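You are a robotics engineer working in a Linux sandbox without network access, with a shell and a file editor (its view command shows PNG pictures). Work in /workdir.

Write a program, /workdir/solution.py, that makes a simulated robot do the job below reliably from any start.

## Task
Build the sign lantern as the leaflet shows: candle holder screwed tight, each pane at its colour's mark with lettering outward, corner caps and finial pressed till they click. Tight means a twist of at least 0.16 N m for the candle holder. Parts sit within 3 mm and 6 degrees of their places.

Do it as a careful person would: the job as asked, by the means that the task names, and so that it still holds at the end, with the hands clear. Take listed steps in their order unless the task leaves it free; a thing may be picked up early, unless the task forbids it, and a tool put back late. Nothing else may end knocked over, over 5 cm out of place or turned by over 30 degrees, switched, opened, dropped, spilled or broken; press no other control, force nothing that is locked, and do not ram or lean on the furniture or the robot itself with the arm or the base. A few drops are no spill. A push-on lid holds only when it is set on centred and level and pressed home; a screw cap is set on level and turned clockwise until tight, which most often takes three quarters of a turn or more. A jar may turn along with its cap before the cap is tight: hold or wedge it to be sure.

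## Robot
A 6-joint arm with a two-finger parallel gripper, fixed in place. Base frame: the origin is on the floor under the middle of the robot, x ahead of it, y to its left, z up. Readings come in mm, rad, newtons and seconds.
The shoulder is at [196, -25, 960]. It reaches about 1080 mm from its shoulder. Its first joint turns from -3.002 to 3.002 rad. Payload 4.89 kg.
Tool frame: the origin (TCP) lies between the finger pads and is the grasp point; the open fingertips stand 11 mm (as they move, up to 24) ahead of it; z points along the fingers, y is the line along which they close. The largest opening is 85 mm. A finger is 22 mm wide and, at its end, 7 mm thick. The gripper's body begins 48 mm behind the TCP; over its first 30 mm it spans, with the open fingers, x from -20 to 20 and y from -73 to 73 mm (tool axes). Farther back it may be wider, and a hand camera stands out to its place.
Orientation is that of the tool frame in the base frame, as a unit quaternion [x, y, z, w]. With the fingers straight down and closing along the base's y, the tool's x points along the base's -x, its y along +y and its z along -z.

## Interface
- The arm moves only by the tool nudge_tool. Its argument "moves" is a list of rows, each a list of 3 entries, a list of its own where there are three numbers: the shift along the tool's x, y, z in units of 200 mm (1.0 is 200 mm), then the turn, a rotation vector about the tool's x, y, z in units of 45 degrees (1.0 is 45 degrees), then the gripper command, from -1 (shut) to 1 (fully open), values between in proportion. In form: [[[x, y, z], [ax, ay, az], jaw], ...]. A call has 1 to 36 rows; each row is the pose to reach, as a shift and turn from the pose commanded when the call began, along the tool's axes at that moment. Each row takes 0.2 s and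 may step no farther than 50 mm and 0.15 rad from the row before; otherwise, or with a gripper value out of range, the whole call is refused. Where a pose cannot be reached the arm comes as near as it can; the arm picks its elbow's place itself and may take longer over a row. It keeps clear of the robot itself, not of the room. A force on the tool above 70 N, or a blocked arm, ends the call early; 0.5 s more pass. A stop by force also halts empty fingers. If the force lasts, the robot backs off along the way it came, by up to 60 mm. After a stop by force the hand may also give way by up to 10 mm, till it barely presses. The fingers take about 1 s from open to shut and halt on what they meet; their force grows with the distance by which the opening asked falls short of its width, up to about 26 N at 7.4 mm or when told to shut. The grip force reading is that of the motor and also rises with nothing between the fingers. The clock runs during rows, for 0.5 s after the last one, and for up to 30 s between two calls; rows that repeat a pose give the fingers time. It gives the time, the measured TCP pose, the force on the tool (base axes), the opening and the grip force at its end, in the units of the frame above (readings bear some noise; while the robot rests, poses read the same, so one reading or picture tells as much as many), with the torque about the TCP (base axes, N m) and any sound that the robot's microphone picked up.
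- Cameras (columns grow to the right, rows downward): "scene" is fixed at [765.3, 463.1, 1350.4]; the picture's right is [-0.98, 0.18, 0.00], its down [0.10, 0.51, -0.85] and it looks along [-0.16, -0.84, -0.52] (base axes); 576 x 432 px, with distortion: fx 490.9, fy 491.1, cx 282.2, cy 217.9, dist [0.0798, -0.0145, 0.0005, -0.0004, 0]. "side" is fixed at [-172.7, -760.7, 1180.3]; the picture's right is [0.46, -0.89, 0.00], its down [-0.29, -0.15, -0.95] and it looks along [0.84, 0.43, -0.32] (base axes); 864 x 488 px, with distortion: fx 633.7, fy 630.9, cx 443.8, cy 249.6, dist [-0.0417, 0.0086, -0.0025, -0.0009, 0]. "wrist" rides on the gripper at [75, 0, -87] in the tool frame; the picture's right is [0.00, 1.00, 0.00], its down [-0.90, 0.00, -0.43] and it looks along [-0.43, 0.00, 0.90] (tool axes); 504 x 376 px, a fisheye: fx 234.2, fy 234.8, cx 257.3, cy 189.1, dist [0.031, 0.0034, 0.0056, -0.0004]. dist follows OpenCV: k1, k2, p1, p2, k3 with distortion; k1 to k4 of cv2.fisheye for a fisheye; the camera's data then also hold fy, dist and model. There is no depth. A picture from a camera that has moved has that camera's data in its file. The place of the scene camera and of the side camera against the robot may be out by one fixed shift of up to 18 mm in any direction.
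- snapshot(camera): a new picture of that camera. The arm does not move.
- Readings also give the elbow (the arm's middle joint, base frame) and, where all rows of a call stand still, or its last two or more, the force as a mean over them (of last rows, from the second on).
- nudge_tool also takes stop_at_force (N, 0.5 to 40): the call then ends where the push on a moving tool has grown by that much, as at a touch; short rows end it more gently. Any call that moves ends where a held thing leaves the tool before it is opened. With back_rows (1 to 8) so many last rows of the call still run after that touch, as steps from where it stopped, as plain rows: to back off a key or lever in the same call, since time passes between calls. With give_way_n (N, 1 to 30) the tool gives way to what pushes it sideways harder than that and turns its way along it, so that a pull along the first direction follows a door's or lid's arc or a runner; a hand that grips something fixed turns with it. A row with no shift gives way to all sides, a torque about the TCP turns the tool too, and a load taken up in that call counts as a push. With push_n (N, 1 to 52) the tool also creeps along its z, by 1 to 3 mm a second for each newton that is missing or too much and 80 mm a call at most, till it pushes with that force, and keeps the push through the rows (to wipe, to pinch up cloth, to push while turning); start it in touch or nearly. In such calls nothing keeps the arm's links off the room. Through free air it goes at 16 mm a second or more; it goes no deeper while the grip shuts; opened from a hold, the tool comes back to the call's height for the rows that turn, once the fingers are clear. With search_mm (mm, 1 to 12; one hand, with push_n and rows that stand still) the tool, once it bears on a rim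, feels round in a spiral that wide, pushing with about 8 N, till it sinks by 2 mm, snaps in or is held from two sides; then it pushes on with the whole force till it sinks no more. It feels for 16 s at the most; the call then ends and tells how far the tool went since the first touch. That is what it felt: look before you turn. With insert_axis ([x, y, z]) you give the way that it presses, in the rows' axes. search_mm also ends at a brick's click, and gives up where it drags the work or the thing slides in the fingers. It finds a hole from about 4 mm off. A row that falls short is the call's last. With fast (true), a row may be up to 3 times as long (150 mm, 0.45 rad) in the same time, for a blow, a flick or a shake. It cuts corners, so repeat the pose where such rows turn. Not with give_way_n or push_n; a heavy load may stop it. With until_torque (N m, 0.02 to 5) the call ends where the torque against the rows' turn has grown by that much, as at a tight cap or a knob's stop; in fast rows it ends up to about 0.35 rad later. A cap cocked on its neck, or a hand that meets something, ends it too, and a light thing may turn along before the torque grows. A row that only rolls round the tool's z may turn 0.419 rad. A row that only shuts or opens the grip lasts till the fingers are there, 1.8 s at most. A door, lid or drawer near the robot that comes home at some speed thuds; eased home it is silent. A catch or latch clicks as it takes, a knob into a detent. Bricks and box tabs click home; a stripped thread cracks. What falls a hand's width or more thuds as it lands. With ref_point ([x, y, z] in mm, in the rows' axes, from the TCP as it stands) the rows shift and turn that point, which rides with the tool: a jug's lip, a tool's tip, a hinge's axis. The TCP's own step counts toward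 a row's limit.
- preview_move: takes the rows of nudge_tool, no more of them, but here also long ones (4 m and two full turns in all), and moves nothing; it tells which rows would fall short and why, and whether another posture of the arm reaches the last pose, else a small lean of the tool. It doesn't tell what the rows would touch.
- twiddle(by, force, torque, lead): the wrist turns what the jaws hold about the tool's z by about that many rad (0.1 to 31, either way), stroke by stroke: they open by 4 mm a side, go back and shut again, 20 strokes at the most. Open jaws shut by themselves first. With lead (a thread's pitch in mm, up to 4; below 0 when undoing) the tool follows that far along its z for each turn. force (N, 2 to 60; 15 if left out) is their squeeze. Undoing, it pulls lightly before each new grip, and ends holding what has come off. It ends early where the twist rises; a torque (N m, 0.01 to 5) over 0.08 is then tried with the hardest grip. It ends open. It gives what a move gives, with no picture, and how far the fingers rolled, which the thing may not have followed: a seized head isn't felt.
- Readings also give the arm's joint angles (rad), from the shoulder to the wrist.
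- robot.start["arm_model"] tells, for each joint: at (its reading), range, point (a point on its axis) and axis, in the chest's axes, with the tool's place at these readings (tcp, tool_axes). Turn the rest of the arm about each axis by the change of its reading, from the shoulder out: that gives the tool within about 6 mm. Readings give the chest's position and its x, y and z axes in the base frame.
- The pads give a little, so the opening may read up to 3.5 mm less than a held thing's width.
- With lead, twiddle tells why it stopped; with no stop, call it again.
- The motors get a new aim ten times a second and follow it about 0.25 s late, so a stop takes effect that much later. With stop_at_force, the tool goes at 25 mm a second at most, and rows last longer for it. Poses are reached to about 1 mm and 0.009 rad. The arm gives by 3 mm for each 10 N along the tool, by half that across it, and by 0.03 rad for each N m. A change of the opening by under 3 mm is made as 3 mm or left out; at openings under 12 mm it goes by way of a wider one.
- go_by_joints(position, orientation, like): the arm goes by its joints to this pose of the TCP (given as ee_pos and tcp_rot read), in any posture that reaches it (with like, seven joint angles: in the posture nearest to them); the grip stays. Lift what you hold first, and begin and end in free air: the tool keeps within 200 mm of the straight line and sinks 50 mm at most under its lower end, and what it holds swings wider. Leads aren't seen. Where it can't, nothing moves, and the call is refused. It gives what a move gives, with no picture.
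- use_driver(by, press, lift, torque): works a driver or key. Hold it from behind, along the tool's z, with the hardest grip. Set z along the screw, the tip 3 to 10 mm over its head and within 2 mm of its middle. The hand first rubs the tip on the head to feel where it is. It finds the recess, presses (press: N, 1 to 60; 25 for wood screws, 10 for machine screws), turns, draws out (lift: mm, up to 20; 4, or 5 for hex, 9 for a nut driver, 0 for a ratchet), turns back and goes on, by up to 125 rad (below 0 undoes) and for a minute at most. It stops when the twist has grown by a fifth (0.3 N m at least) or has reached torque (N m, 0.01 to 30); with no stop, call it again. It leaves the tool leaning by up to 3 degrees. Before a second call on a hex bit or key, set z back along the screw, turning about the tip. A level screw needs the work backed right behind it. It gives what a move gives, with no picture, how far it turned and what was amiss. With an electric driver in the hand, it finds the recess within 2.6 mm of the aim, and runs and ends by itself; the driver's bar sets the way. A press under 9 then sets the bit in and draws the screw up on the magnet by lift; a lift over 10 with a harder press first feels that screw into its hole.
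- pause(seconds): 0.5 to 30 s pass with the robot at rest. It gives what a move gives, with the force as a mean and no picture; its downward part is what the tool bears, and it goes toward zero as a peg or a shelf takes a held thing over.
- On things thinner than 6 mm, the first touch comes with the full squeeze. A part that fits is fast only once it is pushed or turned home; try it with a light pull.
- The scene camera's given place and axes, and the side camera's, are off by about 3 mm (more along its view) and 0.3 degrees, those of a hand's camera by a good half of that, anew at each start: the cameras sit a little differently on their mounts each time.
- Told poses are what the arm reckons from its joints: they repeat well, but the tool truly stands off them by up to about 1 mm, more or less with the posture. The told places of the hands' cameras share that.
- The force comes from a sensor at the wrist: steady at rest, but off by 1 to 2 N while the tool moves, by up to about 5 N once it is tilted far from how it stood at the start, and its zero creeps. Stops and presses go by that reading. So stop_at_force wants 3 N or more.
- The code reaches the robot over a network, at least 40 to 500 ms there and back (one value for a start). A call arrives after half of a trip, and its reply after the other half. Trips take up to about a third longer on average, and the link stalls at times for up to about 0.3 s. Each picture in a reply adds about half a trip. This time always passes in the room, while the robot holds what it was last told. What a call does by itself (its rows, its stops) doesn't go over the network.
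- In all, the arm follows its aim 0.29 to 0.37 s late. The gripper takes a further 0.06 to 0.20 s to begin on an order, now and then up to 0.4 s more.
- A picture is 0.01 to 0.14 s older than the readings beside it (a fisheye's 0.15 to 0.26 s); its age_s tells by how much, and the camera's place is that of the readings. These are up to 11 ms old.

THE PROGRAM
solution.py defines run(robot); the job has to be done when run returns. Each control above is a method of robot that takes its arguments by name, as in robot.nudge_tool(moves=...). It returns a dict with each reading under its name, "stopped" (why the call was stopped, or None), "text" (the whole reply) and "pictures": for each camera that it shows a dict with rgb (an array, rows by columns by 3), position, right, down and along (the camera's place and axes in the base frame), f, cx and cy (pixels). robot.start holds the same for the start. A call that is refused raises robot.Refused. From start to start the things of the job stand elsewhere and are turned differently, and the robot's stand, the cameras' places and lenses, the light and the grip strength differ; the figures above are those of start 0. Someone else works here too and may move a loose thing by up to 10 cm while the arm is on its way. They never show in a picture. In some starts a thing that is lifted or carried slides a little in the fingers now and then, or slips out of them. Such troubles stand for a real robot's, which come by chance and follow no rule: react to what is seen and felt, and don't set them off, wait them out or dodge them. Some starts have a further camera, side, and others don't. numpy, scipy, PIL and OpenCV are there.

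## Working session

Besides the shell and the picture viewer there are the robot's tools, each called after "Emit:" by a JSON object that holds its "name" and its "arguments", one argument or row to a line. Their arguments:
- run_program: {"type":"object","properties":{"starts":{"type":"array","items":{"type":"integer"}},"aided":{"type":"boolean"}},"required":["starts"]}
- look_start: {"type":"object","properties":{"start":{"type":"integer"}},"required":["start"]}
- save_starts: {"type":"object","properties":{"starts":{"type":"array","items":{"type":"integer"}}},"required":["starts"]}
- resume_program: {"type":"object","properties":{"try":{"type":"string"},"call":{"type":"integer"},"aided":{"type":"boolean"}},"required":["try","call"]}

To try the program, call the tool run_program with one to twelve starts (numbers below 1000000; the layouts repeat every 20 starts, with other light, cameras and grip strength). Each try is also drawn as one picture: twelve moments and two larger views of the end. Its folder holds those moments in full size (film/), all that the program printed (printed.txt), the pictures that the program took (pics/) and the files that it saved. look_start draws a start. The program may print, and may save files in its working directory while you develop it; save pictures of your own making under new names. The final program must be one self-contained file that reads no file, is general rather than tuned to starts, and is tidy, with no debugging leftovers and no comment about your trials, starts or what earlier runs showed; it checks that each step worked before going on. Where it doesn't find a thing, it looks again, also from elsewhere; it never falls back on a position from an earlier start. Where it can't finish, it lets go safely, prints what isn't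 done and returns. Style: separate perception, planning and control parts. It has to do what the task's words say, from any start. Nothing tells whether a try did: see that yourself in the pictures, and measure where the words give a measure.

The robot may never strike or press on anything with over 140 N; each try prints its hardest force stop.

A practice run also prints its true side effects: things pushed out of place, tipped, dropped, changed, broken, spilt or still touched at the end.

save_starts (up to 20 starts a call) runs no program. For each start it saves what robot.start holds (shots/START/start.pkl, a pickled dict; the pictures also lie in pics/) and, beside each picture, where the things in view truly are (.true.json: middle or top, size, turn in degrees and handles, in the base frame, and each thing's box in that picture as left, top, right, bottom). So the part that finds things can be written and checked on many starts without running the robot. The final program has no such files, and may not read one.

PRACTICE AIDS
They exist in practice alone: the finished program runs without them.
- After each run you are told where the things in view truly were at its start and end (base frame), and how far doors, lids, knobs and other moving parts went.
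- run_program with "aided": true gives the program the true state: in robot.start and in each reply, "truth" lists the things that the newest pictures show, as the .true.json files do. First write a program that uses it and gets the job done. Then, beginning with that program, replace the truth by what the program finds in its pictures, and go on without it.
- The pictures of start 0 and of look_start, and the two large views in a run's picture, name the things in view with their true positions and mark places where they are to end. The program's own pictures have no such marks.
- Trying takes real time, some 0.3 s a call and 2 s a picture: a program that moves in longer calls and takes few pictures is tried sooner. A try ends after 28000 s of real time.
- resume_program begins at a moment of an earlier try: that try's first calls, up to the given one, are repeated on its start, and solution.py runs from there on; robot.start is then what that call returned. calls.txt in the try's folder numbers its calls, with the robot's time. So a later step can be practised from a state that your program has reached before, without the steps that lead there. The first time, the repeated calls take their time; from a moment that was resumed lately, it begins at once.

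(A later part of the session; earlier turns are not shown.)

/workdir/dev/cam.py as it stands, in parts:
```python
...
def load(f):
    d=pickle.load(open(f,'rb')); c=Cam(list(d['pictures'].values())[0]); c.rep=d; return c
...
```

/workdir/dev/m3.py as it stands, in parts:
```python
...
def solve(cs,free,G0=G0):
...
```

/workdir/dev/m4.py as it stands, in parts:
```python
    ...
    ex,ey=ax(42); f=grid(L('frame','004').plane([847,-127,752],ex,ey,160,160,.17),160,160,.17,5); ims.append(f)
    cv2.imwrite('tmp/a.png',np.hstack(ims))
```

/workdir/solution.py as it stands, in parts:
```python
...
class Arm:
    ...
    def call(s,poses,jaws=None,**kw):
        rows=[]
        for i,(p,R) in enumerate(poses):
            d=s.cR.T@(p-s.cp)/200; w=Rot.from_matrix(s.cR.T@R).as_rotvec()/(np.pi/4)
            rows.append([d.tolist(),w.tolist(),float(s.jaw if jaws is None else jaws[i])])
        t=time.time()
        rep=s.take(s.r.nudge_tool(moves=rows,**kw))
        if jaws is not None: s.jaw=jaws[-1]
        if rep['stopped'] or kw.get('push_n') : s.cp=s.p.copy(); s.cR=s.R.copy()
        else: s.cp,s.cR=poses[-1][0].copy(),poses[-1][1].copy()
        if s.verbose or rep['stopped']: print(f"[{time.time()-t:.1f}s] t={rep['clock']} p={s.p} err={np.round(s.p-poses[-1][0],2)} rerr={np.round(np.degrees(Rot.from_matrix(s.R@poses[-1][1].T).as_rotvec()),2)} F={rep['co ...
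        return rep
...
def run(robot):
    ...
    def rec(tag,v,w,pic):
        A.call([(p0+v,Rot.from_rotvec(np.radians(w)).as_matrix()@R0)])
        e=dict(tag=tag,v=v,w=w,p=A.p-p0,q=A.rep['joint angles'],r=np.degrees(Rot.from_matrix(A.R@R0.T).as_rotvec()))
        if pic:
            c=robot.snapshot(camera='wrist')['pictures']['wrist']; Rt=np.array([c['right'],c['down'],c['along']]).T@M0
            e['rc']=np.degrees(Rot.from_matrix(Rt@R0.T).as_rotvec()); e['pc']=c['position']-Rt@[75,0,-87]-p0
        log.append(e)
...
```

Emit:
{"name": "run_program", "arguments": {
  "starts": [0],
  "aided": true
}}

```text
start 0: the program ran to its end; ended at 294 s after 320 calls; force stops 0; side effects: none; picture: runs/007_start0/film.png
truly, at the start (base frame, mm): sign lantern base middle [658.0, -365.0, 751.0], turned -130.0 degrees; sign candle middle [522.0, -458.0, 759.0], turned -135.0 degrees; glass chimney middle [626.0, -562.0, 770.0], turned -135.0 degrees; lantern post middle [991.0, -216.0, 807.0], turned -138.0 degrees; lantern post middle [944.0, -258.0, 807.0], turned -138.0 degrees; lantern post middle [898.0, -299.0, 807.0], turned -138.0 degrees; lantern post middle [851.0, -340.0, 807.0], turned -138.0 degrees; green lantern pane middle [477.0, -615.0, 788.0], turned -135.0 degrees; orange lantern pane middle [537.0, -676.0, 788.0], turned -135.0 degrees; blue lantern pane middle [446.0, -584.0, 788.0], turned -135.0 degrees; yellow lantern pane middle [507.0, -645.0, 788.0], turned -135.0 degrees; lantern top frame middle [847.0, -127.0, 747.0], turned -138.0 degrees; lantern roof middle [424.0, -514.0, 765.0], turned -125.0 degrees; candle holder middle [569.0, -505.0, 747.0], turned -135.0 degrees; corner cap middle [712.0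, -170.0, 743.0], turned -138.0 degrees; corner cap middle [747.0, -209.0, 743.0], turned -138.0 degrees
truly, at the end (base frame, mm): sign lantern base middle [658.0, -365.0, 751.0], turned -130.0 degrees; sign candle middle [522.0, -458.0, 759.0], turned -135.0 degrees; glass chimney middle [626.0, -562.0, 770.0], turned -135.0 degrees; lantern post middle [991.0, -216.0, 807.0], turned -138.0 degrees; lantern post middle [944.0, -258.0, 807.0], turned -138.0 degrees; lantern post middle [898.0, -299.0, 807.0], turned -138.0 degrees; lantern post middle [851.0, -340.0, 807.0], turned -138.0 degrees; green lantern pane middle [477.0, -615.0, 788.0], turned -135.0 degrees; orange lantern pane middle [537.0, -676.0, 788.0], turned -135.0 degrees; blue lantern pane middle [446.0, -584.0, 788.0], turned -135.0 degrees; yellow lantern pane middle [507.0, -645.0, 788.0], turned -135.0 degrees; lantern top frame middle [847.0, -127.0, 747.0], turned -138.0 degrees; lantern roof middle [424.0, -514.0, 765.0], turned -125.0 degrees; candle holder middle [569.0, -505.0, 747.0], turned -135.0 degrees; corner cap middle [712.0, -170.0, 743.0], turned -138.0 degrees; corner cap middle [747.0, -209.0, 743.0], turned -138.0 degrees
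```

```bash
cd /workdir; python3 - <<'E'
import pickle,numpy as np
np.set_printoptions(suppress=True,linewidth=200)
L=pickle.load(open('runs/007_start0/log.pkl','rb'))
last=None
for e in L:
    ax=int(e['tag'][1]); d=e['v'][ax]+e['w'][ax]
    key=np.concatenate([e['p'],e.get('rc',np.zeros(3))*4])
    if last is None or abs(key-last).max()>.3 or tag!=e['tag']:
        print(e['tag'],f'{d:.2f}',np.round(e['p'],1),np.round(e.get('rc',[]),2),np.round(e.get('pc',[]),1),np.round((np.array(e['q'])-L[0]['q'])*1000).astype(int))
    last=key; tag=e['tag']
E
```

```text
p0 0.00 [-0.3 -0.4  0.7] [] [] [0 0 0 0 0 0 0]
p0 0.90 [ 1.1 -0.6  0.6] [] [] [ 2  2  0 -4 -2  0  0]
p0 1.95 [2.2 0.  0.7] [] [] [ 4  2  0 -5 -2  0  2]
p0 3.00 [ 3.1 -0.1  0.7] [] [] [ 4  6  0 -9 -4  0  4]
p0 2.55 [2.1 0.1 0.7] [] [] [ 4  2  0 -5 -2  0  2]
p0 1.50 [1.1 0.4 0.6] [] [] [ 2  0  0 -2 -2  0  2]
p0 0.45 [ 0.3 -0.3  0.7] [] [] [0 0 0 0 0 0 0]
p1 0.00 [ 0.4 -0.3  0.6] [] [] [0 0 0 0 0 0 0]
p1 0.60 [0.3 0.8 0.4] [] [] [ 2 -1  0  2  0  0  2]
p1 1.65 [0.5 1.6 0.5] [] [] [ 4 -1  0  3  1  0  4]
p1 2.70 [-0.3  2.9  0.5] [] [] [ 4 -5  0  7  3  0  4]
p1 2.25 [0.4 1.7 0.5] [] [] [ 4 -1  0  2  0  0  2]
p1 1.20 [0.3 0.6 0.5] [] [] [ 2 -1  0  2  0  0  2]
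p1 0.15 [ 0.1 -0.4  0.6] [] [] [0 0 0 0 0 0 0]
p2 0.00 [ 0.1 -0.3  0.6] [] [] [0 0 0 0 0 0 0]
p2 1.20 [ 0.2 -0.2  1.5] [] [] [ 0 -1  0 -2 -2  0  0]
p2 2.40 [ 0.2 -0.2  2.5] [] [] [ 0 -1  0 -2 -6  0  0]
p2 1.80 [ 0.1 -0.1  1.4] [] [] [ 0 -1  0 -2 -2  0  0]
p2 0.60 [ 0.2 -0.3  0.4] [] [] [0 0 0 0 0 0 0]
r0 0.00 [ 0.2 -0.3  0.5] [0.07 0.08 0.26] [1.1 0.2 0.5] [0 0 0 0 0 0 0]
r0 0.40 [ 0.3 -0.4  0.6] [ 0.56 -0.    0.28] [ 1.3 -0.   0.5] [-2  0  0 -4 -7 -7 -2]
r0 0.90 [ 0.2 -0.5  0.6] [ 1.06 -0.1   0.26] [ 1.3 -0.1  0.8] [ -5   2   0  -7 -14 -14  -5]
r0 1.40 [ 0.1 -0.6  0.6] [ 1.55 -0.18  0.27] [ 1.1 -0.   0.7] [ -7   4   0 -11 -21 -21  -9]
r0 1.20 [ 0.2 -0.6  0.5] [ 1.05 -0.11  0.26] [1.3 0.  0.5] [ -5   2   0  -7 -14 -14  -5]
r0 0.70 [ 0.3 -0.4  0.5] [ 0.55 -0.03  0.26] [ 1.2 -0.2  0.6] [-2  0  0 -4 -7 -7 -2]
r0 0.10 [ 0.2 -0.3  0.6] [0.07 0.09 0.26] [1.3 0.3 0.7] [0 0 0 0 0 0 0]
r1 0.00 [ 0.3 -0.3  0.6] [0.08 0.08 0.26] [1.3 0.2 0.7] [0 0 0 0 0 0 0]
r1 0.50 [ 0.3 -0.3  0.7] [0.16 0.57 0.26] [1.4 0.1 0.7] [  2   4   0  -9 -13   5   2]
r1 1.00 [-0.6 -0.1  0.6] [0.25 1.07 0.25] [0.4 0.2 0.7] [  4   6   0 -12 -23  10   4]
r1 1.50 [-0.4 -0.1  0.6] [-0.15  1.65  0.24] [0.5 0.7 0.7] [  9   7   0 -18 -27  22   9]
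r1 1.20 [-0.5 -0.1  0.6] [-0.26  1.16  0.24] [0.6 0.3 0.7] [  7   4   0  -9 -16  17   5]
r1 0.80 [-0.7 -0.3  0.7] [0.01 0.71 0.25] [0.3 0.2 0.8] [  2   2   0  -5 -11   7   2]
r1 0.30 [ 0.1 -0.3  0.5] [-0.07  0.23  0.24] [1.1 0.4 0.5] [2 0 0 0 0 3 2]
r2 0.00 [ 0.1 -0.3  0.6] [-0.07  0.23  0.25] [1.1 0.4 0.6] [2 0 0 0 0 3 2]
r2 0.60 [ 0.1 -0.3  0.6] [-0.05  0.23  0.75] [1.2 0.2 0.5] [ 2  0  0  0  0  3 -7]
r2 1.10 [ 0.1 -0.4  0.6] [-0.06  0.23  1.24] [1.2 0.4 0.5] [  2   0   0   0   0   3 -16]
r2 0.80 [ 0.1 -0.4  0.6] [-0.07  0.24  0.73] [1.1 0.1 0.7] [ 2  0  0  0  0  3 -7]
r2 0.30 [ 0.1 -0.4  0.6] [-0.06  0.24  0.22] [1.1 0.2 0.6] [2 0 0 0 0 3 2]
```

```bash
cd /workdir; mkdir -p dev/src
cat > dev/src/10_geometry.py <<'E'
import itertools

import cv2
import numpy as np
from scipy.spatial import ConvexHull
from scipy.spatial.transform import Rotation

# ======================================================================================
# Geometry (lengths in mm, angles in degrees unless a name says otherwise)
# ======================================================================================

X, Y, Z = np.eye(3)


def turn(axis, degrees):
    return Rotation.from_rotvec(np.radians(degrees) * np.asarray(axis, float)).as_matrix()


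def rotation_vector(matrix):
    return np.degrees(Rotation.from_matrix(matrix).as_rotvec())


def unit(v):
    return v / (np.linalg.norm(v, axis=-1, keepdims=True) + 1e-12)


def wrap(angle, period=360.0):
    return (angle + period / 2) % period - period / 2


def heading(v):
    return float(np.degrees(np.arctan2(v[1], v[0])))


class Pose:
    """A rigid placement: position p and rotation matrix R."""

    def __init__(self, p=(0, 0, 0), R=None):
        self.p = np.array(p, float)
        self.R = np.eye(3) if R is None else np.array(R, float)

    @staticmethod
    def upright(p, yaw=0.0):
        return Pose(p, turn(Z, yaw))

    def __matmul__(self, other):
        if isinstance(other, Pose):
            return Pose(self.R @ other.p + self.p, self.R @ other.R)
        return np.asarray(other, float) @ self.R.T + self.p

    def inverse(self):
        return Pose(-self.R.T @ self.p, self.R.T)

    def shifted(self, shift):
        return Pose(self.p + shift, self.R)

    def raised(self, height):
        return self.shifted(Z * height)

    def at_height(self, z):
        return Pose([self.p[0], self.p[1], z], self.R)

    def stepped(self, step):
        """This pose after a shift and a turn (six numbers) along its own axes."""
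        return self @ Pose(step[:3], turn(step[3:], 1.0))

    def towards(self, other, share):
        swing = rotation_vector(self.R.T @ other.R)
        return Pose(self.p + share * (other.p - self.p), self.R @ turn(swing, share))

    @property
    def yaw(self):
        return heading(self.R[:, 0])

    @property
    def tilt(self):
        return float(np.degrees(np.arccos(np.clip(self.R[2, 2], -1, 1))))


class Convex:
    """A convex piece of a part: it hides what lies behind it and shows its outline."""

    def __init__(self, vertices, creases=True, shown=True):
        hull = ConvexHull(vertices)
        self.centre = hull.points[hull.vertices].mean(0)
        self.radius = np.linalg.norm(hull.points - self.centre, axis=1).max()
        self.planes = np.unique(hull.equations.round(6), axis=0)
        self.creases, self.shown = creases, shown
        normals, ends, faces = hull.equations[:, :3], [], []
        for i, (corners, others) in enumerate(zip(hull.simplices, hull.neighbors)):
            for k, j in enumerate(others):
                if i < j and normals[i] @ normals[j] < 0.99999:
                    ends.append(hull.points[np.delete(corners, k)])
                    faces.append(normals[[i, j]])
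        self.ends, self.faces = np.array(ends), np.array(faces)

    def edges_seen_from(self, eye):
        facing = np.einsum("nkc,nc->nk", self.faces, unit(eye - self.ends.mean(1)))
        outline = (facing[:, 0] > 0) != (facing[:, 1] > 0)
        sharp = (self.faces[:, 0] * self.faces[:, 1]).sum(1) < 0.8
        crease = sharp & (facing.min(1) > 0.15) & self.creases
        return self.ends[(outline | crease) & self.shown]

    def hides(self, eye, points, margin=-0.15):
        """Which points lie in or behind this piece, grown by margin, as seen from eye."""
        start = self.planes[:, :3] @ eye + self.planes[:, 3] - margin
        slope = (points - eye) @ self.planes[:, :3].T
        slope[np.abs(slope) < 1e-9] = 1e-9
        reach = -start / slope
        enter = np.where(slope < 0, reach, 0.0).max(1)
        leave = np.where(slope > 0, reach, 1.0).min(1)
        return enter < leave


def box(x, y, z, **style):
    return Convex(list(itertools.product(x, y, z)), **style)


def circle(radius, z, centre=(0, 0), corners=40):
    a = np.linspace(0, 2 * np.pi, corners, endpoint=False)
    return np.stack([centre[0] + radius * np.cos(a), centre[1] + radius * np.sin(a), np.full(corners, z)], 1)


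def rectangle(half_x, half_y, z, centre=(0, 0)):
    return np.array([[centre[0] + sx * half_x, centre[1] + sy * half_y, z]
                     for sx, sy in ((1, 1), (-1, 1), (-1, -1), (1, -1))], float)


def turned(profile, centre=(0, 0), **style):
    """A convex piece of revolution from (radius, height) pairs."""
    corners = 40 if max(r for r, _ in profile) > 6 else 20
    return Convex(np.vstack([circle(r, z, centre, corners) for r, z in profile]), **style)


def fourfold(points):
    return [points @ turn(Z, 90 * k).T for k in range(4)]


class Shape:
    """A part's look: convex pieces, and closed lines that are drawn on top faces."""

    def __init__(self, pieces, lines=(), spacing=2.0):
        self.pieces, self.spacing = pieces, spacing
        self.lines = [np.stack([loop, np.roll(loop, -1, 0)], 1) for loop in lines]

    def edges(self, eye):
        """Points on the edges that show from eye (in the part's frame), and their directions."""
        ends = np.concatenate([piece.edges_seen_from(eye) for piece in self.pieces] + self.lines)
        span = ends[:, 1] - ends[:, 0]
        length = np.linalg.norm(span, axis=1)
        counts = np.maximum(1, np.round(length / self.spacing)).astype(int)
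        which = np.repeat(np.arange(len(ends)), counts)
        share = (np.concatenate([np.arange(n) for n in counts]) + 0.5) / counts[which]
        points = ends[which, 0] + span[which] * share[:, None]
        shows = ~self.hides(eye, points)
        return points[shows], unit(span[which])[shows]

    def hides(self, eye, points, margin=-0.15):
        hidden = np.zeros(len(points), bool)
        rays = unit(points - eye)
        for piece in self.pieces:
            near = np.linalg.norm(np.cross(rays, piece.centre - eye), axis=1) < piece.radius + abs(margin)
            near &= ~hidden
            if near.any():
                hidden[near] = piece.hides(eye, points[near], margin)
        return hidden

E
cat > dev/src/20_parts.py <<'E'

# ======================================================================================
# The kit and the hand. A part's origin is the middle of the face on which it rests.
# ======================================================================================

BASE_HEIGHT = 27.5
TRAY_FLOOR = 4.0
CORNER = 55.0
MARK = 66.6
POST_LENGTH, TENON, PIN = 110.0, 15.0, 20.0
PANE_HEIGHT = 108.0
FRAME_THICKNESS = 10.0

BASE = Shape([box((-75, 75), (-75, 75), (-20, 0), shown=False)],
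             fourfold(rectangle(5.43, 5.43, 0.0, (CORNER, CORNER)))
             + fourfold(rectangle(6.73, 32.24, 0.5, (MARK, 0))), spacing=3.0)
HOLDER = Shape([turned([(15, 0), (15, 14)]), turned([(22.5, 14), (22.5, 26)])],
               [circle(19.8, 26)], spacing=3.0)
CANDLE = Shape([turned([(8, 0), (8, 45)])])
CHIMNEY = Shape([turned([(19, 0), (19, 72)])], [circle(17, 72)], spacing=3.0)
POST = Shape([box((-9, 9), (-9, 9), (0, POST_LENGTH), creases=False),
              turned([(3.75, 110), (3.75, 128), (2.2, 130)], creases=False),
              box((-5, 5), (-5, 5), (-TENON, 0), shown=False)], spacing=3.0)
PANE = Shape([box((-50, 50), (-1.5, 1.5), (0, PANE_HEIGHT))], spacing=3.0)
FRAME = Shape([box((-70, 70), (-70, 70), (0, 10), creases=False)],
              [rectangle(38, 38, 10)] + fourfold(circle(4.75, 10, (CORNER, CORNER), 16)), spacing=4.0)
CAP = Shape([turned([(8.4, 0), (8.4, 11), (7.8, 14), (6, 17), (3.2, 18.6), (0.5, 19)], creases=False)])
ROOF = Shape([Convex(np.vstack([rectangle(43, 43, 8), rectangle(43, 43, 11), rectangle(13, 13, 37)]), creases=False),
              turned([(10, 37), (10, 53)]), turned([(4, 53), (4, 61), (2.5, 63)], creases=False)], spacing=3.0)
FINIAL = Shape([turned([(10, 0), (10, 9)], creases=False),
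                turned([(8, 9), (11.5, 14), (12.5, 19), (11.5, 25), (8, 31), (3, 35)], creases=False)])

CAMERA_IN_TOOL = Pose([75, 0, -87], np.array([[0, 1, 0], [-0.90226, 0, -0.43119], [-0.43119, 0, 0.90226]]).T)


def fingertip_lead(opening):
    """How far the fingertips stand ahead of the TCP."""
    return float(np.interp(opening, [0, 15, 30, 45, 60, 85], [23.7, 24.3, 23.7, 21.6, 18.7, 11.0]))


def hand_shape(opening):
    """The fingers and the gripper's body, in the tool frame."""
    tip, gap = fingertip_lead(opening), opening / 2
    pieces = [box((-38, 38), (-45, 45), (-90, -58))]
    for s in (-1, 1):
        pad = [(x, s * y, z) for x in (-11, 11) for y, z in
               ((gap, tip), (gap + 7.5, tip), (gap + 14, tip - 22), (gap + 14, tip - 40), (gap, tip - 40))]
        link = [(x, s * y, z) for x in (-19, 19) for y, z in
                ((gap + 1, tip - 38), (gap + 32, tip - 34), (75, -75), (8, -75))]
        pieces += [Convex(pad), Convex(link)]
    return Shape(pieces)

E
cat > dev/src/30_perception.py <<'E'

# ======================================================================================
# Perception
# ======================================================================================


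class Lens:
    """Maps between camera coordinates and pixels."""

    def __init__(self, picture):
        self.focal = np.array([picture["f"], picture.get("fy", picture["f"])])
        self.centre = np.array([picture["cx"], picture["cy"]])
        self.dist = np.array(picture.get("dist", np.zeros(5)), float)
        self.fisheye = picture.get("model") == "fisheye"

    def _bend(self, angle):
        if self.fisheye:
            return angle * np.polyval([*self.dist[3::-1], 1.0], angle ** 2)
        slope = np.tan(np.minimum(angle, 0.9))
        return slope * np.polyval([self.dist[1], self.dist[0], 1.0], slope ** 2)

    def pixels(self, points):
        off = np.hypot(points[..., 0], points[..., 1]) + 1e-9
        scale = self._bend(np.arctan2(off, points[..., 2])) / off
        return points[..., :2] * scale[..., None] * self.focal + self.centre

    def rays(self, pixels):
        flat = (np.asarray(pixels, float) - self.centre) / self.focal
        angles = np.linspace(0, 1.5 if self.fisheye else 0.89, 600)
        angle = np.interp(np.linalg.norm(flat, axis=-1), self._bend(angles), angles)[..., None]
        return np.concatenate([unit(flat) * np.sin(angle), np.cos(angle)], -1)


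def told_camera_pose(picture):
    u, _, v = np.linalg.svd(np.array([picture["right"], picture["down"], picture["along"]], float).T)
    return Pose(picture["position"], u @ v)


def sample(image, pixels):
    flat = pixels.reshape(-1, 2).astype(np.float32)
    width = 4096
    padded = np.pad(flat, ((0, -len(flat) % width), (0, 0))).reshape(-1, width, 2)
    values = cv2.remap(image, padded, None, cv2.INTER_LINEAR, borderMode=cv2.BORDER_REPLICATE)
    return values.reshape(-1, *image.shape[2:])[:len(flat)].reshape(pixels.shape[:-1] + image.shape[2:])


class View:
    """A picture of the hand camera, with the tool's pose and the camera's place on the tool."""

    def __init__(self, picture, tool, mount, opening):
        self.image = picture["rgb"].astype(np.float32)
        self.lens = Lens(picture)
        self.tool, self.mount = tool, mount
        self.hand = hand_shape(opening)

    @property
    def camera(self):
        return self.tool @ self.mount

    def project(self, points):
        return self.lens.pixels(self.camera.inverse() @ points)

    def rays(self, pixels):
        return self.lens.rays(pixels) @ self.camera.R.T

    def in_picture(self, pixels, border=5):
        height, width = self.image.shape[:2]
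        inside = ((pixels > border) & (pixels < np.array([width, height]) - 1 - border)).all(-1)
        return inside & (np.linalg.norm(pixels - self.lens.centre, axis=-1) < 1.12 * self.lens.focal[0])

    def shows(self, points, others=()):
        """Which points are in the picture, hidden by neither the hand nor the other (shape, pose) pairs."""
        shows = self.in_picture(self.project(points))
        for shape, pose in [(self.hand, self.tool), *others]:
            back = pose.inverse()
            shows &= ~shape.hides(back @ self.camera.p, back @ points, margin=1.0 if shape is self.hand else 0.3)
        return shows


class EdgeTrace:
    """The edges of a shape in one view, and where the picture has edges near them."""

    STEP, LEAST = 0.25, 9.0

    def __init__(self, view, shape, pose, others=()):
        points, tangents = shape.edges(pose.inverse() @ view.camera.p)
        shows = view.shows(pose @ points, others)
        self.view, self.points, self.tangents = view, points[shows], tangents[shows]
        self.pixels = view.project(pose @ self.points)
        self.along = unit(view.project(pose @ (self.points + 0.1 * self.tangents)) - self.pixels)
        self.across = self.along[:, ::-1] * [-1, 1]

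    def contrast(self, reach):
        """Offsets across the edges, and the step in colour at each of them for each point."""
        offsets = np.arange(-reach - 1, reach + 1.01, self.STEP)
        line = self.pixels[:, None] + self.across[:, None] * offsets[:, None]
        colours = sum(sample(self.view.image, line + self.along[:, None] * s) for s in (-0.8, 0, 0.8)) / 3
        step = np.linalg.norm(colours[:, 8:] - colours[:, :-8], axis=2)
        light = np.linalg.norm(colours[:, 8:] + colours[:, :-8], axis=2) / 2
        return offsets[4:-4], step * np.sqrt(200 / (light + 60))

    def match(self, reach):
        """Finds for each point the nearest clear edge within reach pixels."""
        offsets, step = self.contrast(reach + 1)
        peak = np.zeros(step.shape, bool)
        peak[:, 1:-1] = (step[:, 1:-1] >= step[:, :-2]) & (step[:, 1:-1] > step[:, 2:])
        peak &= (step > self.LEAST) & (np.abs(offsets) <= reach)
        merit = peak * np.sqrt(step) * np.exp(-0.5 * (offsets / (0.6 * reach)) ** 2)
        best = merit.argmax(1)
        height = step[np.arange(len(step)), best]
        weights = np.clip(step - 0.7 * height[:, None], 0, None) * (np.abs(offsets - offsets[best, None]) <= 1.0)
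        shift = (weights * offsets).sum(1) / (weights.sum(1) + 1e-9)
        self.targets = self.pixels + self.across * shift[:, None]
        self.weights = peak.any(1) * np.minimum(1.0, height / 35.0)

    def misses(self, pose):
        return ((self.view.project(pose @ self.points) - self.targets) * self.across).sum(1)


def robust_solve(misses, weights, spreads, start, softness):
    """Gauss-Newton steps on misses(x) in pixels; spreads tell how far x may lie from zero."""
    x, free = np.array(start, float), np.flatnonzero(spreads)
    stiffness = np.diag(1.0 / np.asarray(spreads, float)[free] ** 2)
    now = misses(x)
    slopes = np.stack([(misses(x + 0.02 * np.eye(len(x))[i]) - now) / 0.02 for i in free], 1)
    for _ in range(5):
        trust = weights / (1 + (now / softness) ** 2) / 0.6 ** 2
        normal = slopes.T @ (slopes * trust[:, None]) + stiffness
        x[free] -= np.linalg.solve(normal, slopes.T @ (trust * now) + stiffness @ x[free])
        now = misses(x)
    return x, now


class Fit:
    """A pose found from pictures; support is the share of the expected edges that were seen."""

    def __init__(self, pose, support, count):
        self.pose, self.support, self.count = pose, support, count


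ON_TABLE = (20, 20, 0, 0, 0, 20)
ROUND_ON_TABLE = (20, 20, 0, 0, 0, 0)


def fit_shape(shape, guess, views, spreads, others=(), reaches=(3.0, 2.0, 1.5, 1.2), start=np.zeros(6)):
    """Moves a shape until its edges lie on those of the pictures."""
    step = np.array(start, float)
    for reach in reaches:
        traces = [EdgeTrace(view, shape, guess.stepped(step), others) for view in views]
        traces = [trace for trace in traces if len(trace.points)]
        if not traces:
            return Fit(guess, 0.0, 0)
        for trace in traces:
            trace.match(reach)
        weights = np.concatenate([trace.weights for trace in traces])

        def misses(x):
            pose = guess.stepped(x)
            return np.concatenate([trace.misses(pose) for trace in traces])

        step, left = robust_solve(misses, weights, spreads, step, softness=0.3 * reach)
    return Fit(guess.stepped(step), float(np.mean(np.minimum(1, 2 * weights) * (np.abs(left) < 0.8))), len(left))


def calibrate(base, views):
    """Finds the camera's place on the tool, and the base's pose, from views of the base."""
    x = np.zeros(12)
    spreads = (3, 3, 3, 0.4, 0.4, 0.4, 20, 20, 20, 0, 0, 20)

    def apply(values):
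        for view in views:
            view.mount = CAMERA_IN_TOOL.stepped(values[:6])
        return base.stepped(values[6:])

    for reach in (7.0, 4.0, 2.0, 1.5):
        pose = apply(x)
        traces = [EdgeTrace(view, BASE, pose) for view in views]
        for trace in traces:
            trace.match(reach)
        weights = np.concatenate([trace.weights for trace in traces])

        def misses(values):
            moved = apply(values)
            return np.concatenate([trace.misses(moved) for trace in traces])

        x, left = robust_solve(misses, weights, spreads, x, softness=0.3 * reach)
    pose = apply(x)
    return views[0].mount, Fit(pose, float(np.mean((weights > 0) & (np.abs(left) < 0.8))), len(left))

E
cat > dev/dv.py <<'E'
"""dev helpers: load the sources, make Views from pickles, draw overlays"""
import glob,pickle,os
import numpy as np
np.set_printoptions(suppress=True,precision=2,linewidth=180)
for f in sorted(glob.glob('/workdir/dev/src/*.py')): exec(compile(open(f).read(),f,'exec'))
def oldview(f,mount=CAMERA_IN_TOOL,D=np.array([1.0,.28,.1])):
    d=pickle.load(open(f,'rb')); pic=d['pictures']['wrist']
    return View(pic,(told_camera_pose(pic)@CAMERA_IN_TOOL.inverse()).shifted(-D),mount,d['grip_width'])
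def overlay(view,items,size=380,label='',pad=8,others=()):
    trs=[EdgeTrace(view,s,p,others) for s,p in items]
    px=np.vstack([t.pixels for t in trs])
    if not len(px): px=np.array([[150,100],[350,300.]])
    lo,hi=px.min(0)-pad,px.max(0)+pad; c=(lo+hi)/2; s=size/max(hi-lo)
    M=np.array([[s,0,size/2-c[0]*s],[0,s,size/2-c[1]*s]])
    im=cv2.warpAffine(view.image[...,::-1],M,(size,size),flags=cv2.INTER_CUBIC)
    im=(255*(np.clip(im,0,255)/255)**.75).astype(np.uint8)
    for p in px: cv2.circle(im,tuple(int(round(v*4)) for v in (M@[*p,1])),4,(255,0,255),-1,cv2.LINE_AA,2)
    cv2.putText(im,label,(3,14),0,.45,(0,0,0),3); cv2.putText(im,label,(3,14),0,.45,(255,255,255),1); return im
def sheet(ims,cols,out='tmp/a.png'):
    ims=list(ims)
    while len(ims)%cols: ims.append(ims[0]*0)
    cv2.imwrite(out,np.vstack([np.hstack(ims[r:r+cols]) for r in range(0,len(ims),cols)]))
def ps(p): return f'{p.p} yaw {p.yaw:.2f} tilt {p.tilt:.2f}'
E
cat > dev/m5.py <<'E'
import sys; sys.path.insert(0,'dev')
from dv import *
import time
R5='runs/005_start0/'; R4='runs/004_start0/'
vs=[oldview(R5+f'cal{k}.pkl') for k in range(7)]
t=time.time(); mount,fit=calibrate(Pose.upright([658,-365,757],-130),vs); print(time.time()-t,mount.p,ps(fit.pose),fit.support)
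def V(n): return oldview((R4+n[1:] if n[0]=='4' else R5+n)+'.pkl',mount)
if __name__=='__main__':
  ims=[]
  for name,shape,pose,names,sp in [('holder',HOLDER,Pose.upright([569,-505,734]),['4holder','4base0','holder_pre'],ROUND_ON_TABLE),
    ('candle',CANDLE,Pose.upright([522,-458,734]),['4candle','candle_pre'],ROUND_ON_TABLE),
    ('chim',CHIMNEY,Pose.upright([626,-562,734]),['4chim','chim_pre'],ROUND_ON_TABLE),
    ('cap',CAP,Pose.upright([747,-209,734]),['4frame','cap_pre'],ROUND_ON_TABLE),
    ('finial',FINIAL,Pose.upright([475.5,-412.5,734]),['4candle','finial_pre','cal3'],ROUND_ON_TABLE),
    ('roof',ROOF,Pose.upright([424,-514,734],-125),['4roof','4candle','roof_pre'],ON_TABLE)]:
    views=[V(n) for n in names]; t=time.time(); f=fit_shape(shape,pose,views,sp); print(name,ps(f.pose),f.support,f.count,time.time()-t)
    ims+=[overlay(v,[(shape,f.pose)],label=name+' '+n) for v,n in zip(views,names)]
  sheet(ims,5)
E
python3 dev/m5.py
```

```text
0.1540226936340332 [ 76.44   1.76 -89.31] [ 657.66 -365.04  757.25] yaw -130.05 tilt 0.00 0.9852941176470589
holder [ 568.32 -504.17  734.  ] yaw 0.00 tilt 0.00 0.45057883858680725 310 0.08220839500427246
candle [ 523.14 -459.22  734.  ] yaw 0.00 tilt 0.00 0.623115599155426 199 0.0241086483001709
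chim [ 625.78 -561.79  734.  ] yaw 0.00 tilt 0.00 0.7536231875419617 276 0.02365589141845703
cap [ 746.61 -209.3   734.  ] yaw 0.00 tilt 0.00 0.675000011920929 120 0.05380845069885254
finial [ 475.24 -411.16  734.  ] yaw 0.00 tilt 0.00 0.6109296083450317 122 0.031231403350830078
roof [ 423.72 -513.94  734.  ] yaw -125.37 tilt 0.00 0.8749480247497559 572 0.08344602584838867
```

View /workdir/tmp/a.png

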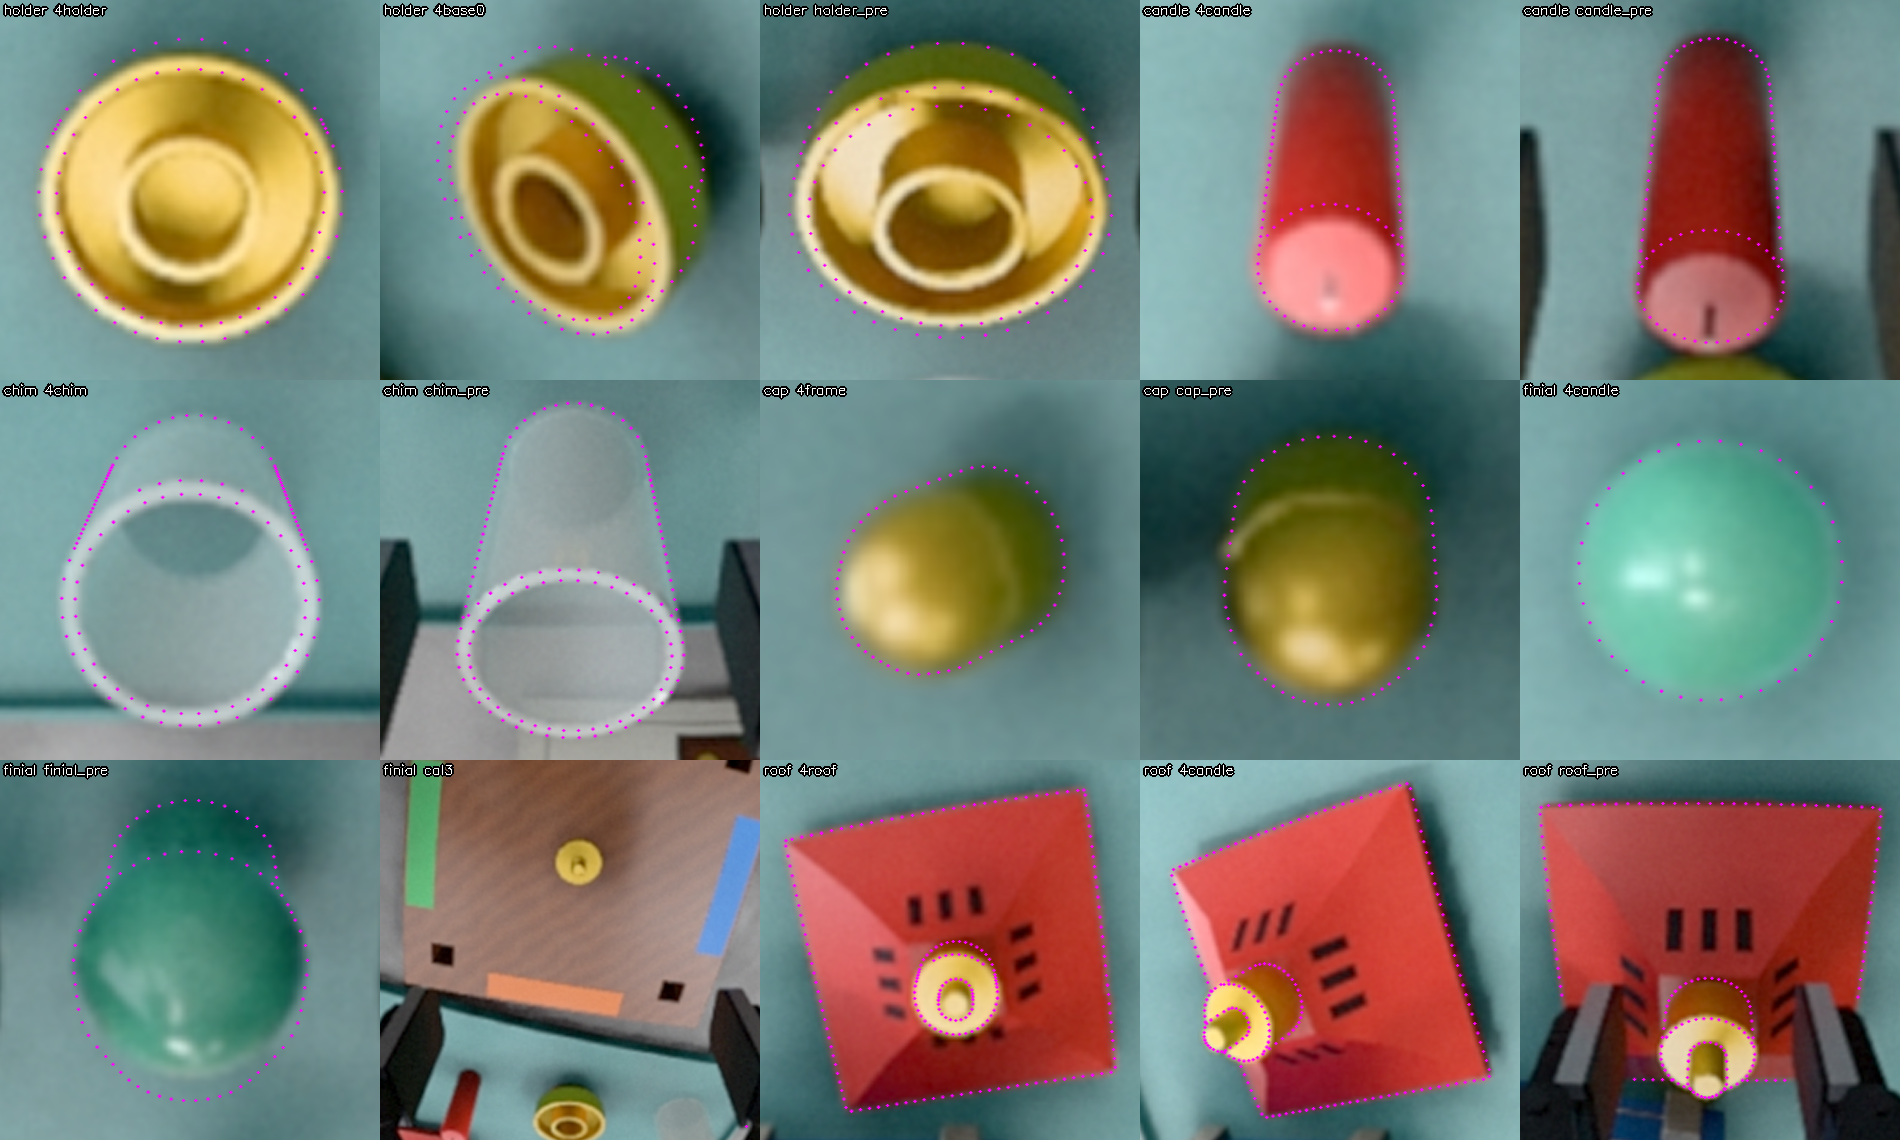

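```bash
cd /workdir; cat > dev/m6.py <<'E'
import sys; sys.path.insert(0,'dev')
from m5 import *
from scipy.optimize import minimize
ALL=['4base0','4base1','4base2','4holder','4candle','4chim','4panes','4roof','4caps','4frame','4leaf4','4leaf3','cal0','cal1','cal2','cal3','cal4','cal5','holder_pre']
def tune(name,make,g,c,names,yaw=0,iters=5,step0=.8):
    views=[V(n) for n in names]; g=np.array(list(c)+list(g),float)
    views=[v for v in views if np.linalg.norm(v.camera.p-[*c,750])<260 and v.shows(np.array([[*c,750.]]))[0]]
    def score(g):
        sh=make(*g[2:]); po=Pose.upright([g[0],g[1],734],yaw); tot=0
        for v in views:
            t=EdgeTrace(v,sh,po)
            if len(t.points): o,s=t.contrast(0.25); tot+=np.sqrt(s.mean(1)).mean()
        return tot/len(views)
    best=score(g); st=step0
    for it in range(iters):
        for rep in range(2):
          for i in range(len(g)):
            for d in (st,-st):
                while True:
                    h=g.copy(); h[i]+=d; s=score(h)
                    if s>best+1e-4: g,best=h,s
                    else: break
        st/=2
    print(name,len(views),g,round(best,2)); sh=make(*g[2:]); po=Pose.upright([g[0],g[1],734],yaw)
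    return [overlay(v,[(sh,po)],label=name,size=300) for v in views[-3:]]
ims=[]
ims+=tune('holder',lambda R,r,zt,zb,sR,sr,zs: Shape([turned([(R,zb),(R,zt)])],[circle(r,zt),circle(sR,zs),circle(sr,zs)],spacing=3),[22,20,24,13,10.2,8.4,26],(569,-505),ALL)
ims+=tune('candle',lambda R,z1,r,z2: Shape([turned([(R,0),(R,z1),(r,z2)],creases=False)],[circle(r,z2)]),[8,43,7.2,45],(522,-458),ALL+['candle_pre'])
ims+=tune('chim',lambda R,r,z: Shape([turned([(R,0),(R,z)])],[circle(r,z)],spacing=3),[19,17.2,72],(626,-562),ALL+['chim_pre'])
def egg(a,zc,b,b2,z0): 
    t=np.radians([-45,-30,-15,0,15,30,45,60,75,86]); return [(a*np.cos(x),zc+(b if x>0 else b2)*np.sin(x)) for x in t]
ims+=tune('cap',lambda R,z1,a,zc,b: Shape([turned([(R,0),(R,z1)]+egg(a,zc,b,b,0)[3:],creases=False)]),[8.4,9,8,11,8],(747,-209.3),ALL+['cap_pre'],iters=4)
ims+=tune('finial',lambda R,z1,a,zc,b,b2: Shape([turned([(R,0),(R,z1)],creases=False),turned(egg(a,zc,b,b2,0),creases=False)]),[10,9,12.4,17,15,13],(475.4,-412),ALL+['finial_pre','candle_pre'],iters=4)
ims+=tune('roof',lambda h,z0,z1,t,z2,R,z3,r,z4: Shape([Convex(np.vstack([rectangle(h,h,z0),rectangle(h,h,z1),rectangle(t,t,z2)])),turned([(R,z2),(R,z3)]),turned([(r,z3),(r,z4-1.5),(r-1.5,z4)],creases=False)],[rectangle(t,t,z2)],spacing=4),[43,8,11,12,37,10,53,3.7,63],(424,-514),ALL+['roof_pre'],-125.3,iters=3,step0=.6)
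sheet(ims,6)
E
time python3 dev/m6.py
```

```text
0.16948986053466797 [ 76.44   1.76 -89.31] [ 657.66 -365.04  757.25] yaw -130.05 tilt 0.00 0.9852941176470589
holder 7 [ 569.5  -505.7    22.45   19.85   22.     10.55    8.4     8.4    24.9 ] 9.58
candle 8 [ 522.1 -458.1    7.7   48.6    7.2   45. ] 8.96
chim 5 [ 625.95 -562.     19.     16.4    71.25] 5.64
cap 6 [ 746.2 -208.8    8.    10.4    6.8   11.     8. ] 7.2
finial 6 [ 475.4 -411.6    9.9    9.4   12.5   17.    12.7   12.6] 5.39
roof 5 [ 423.85 -514.     43.      9.95   10.4     6.9    37.9    10.15   52.25    3.7    63.  ] 7.75
real	0m19.046s
user	0m17.500s
sys	0m0.335s
```

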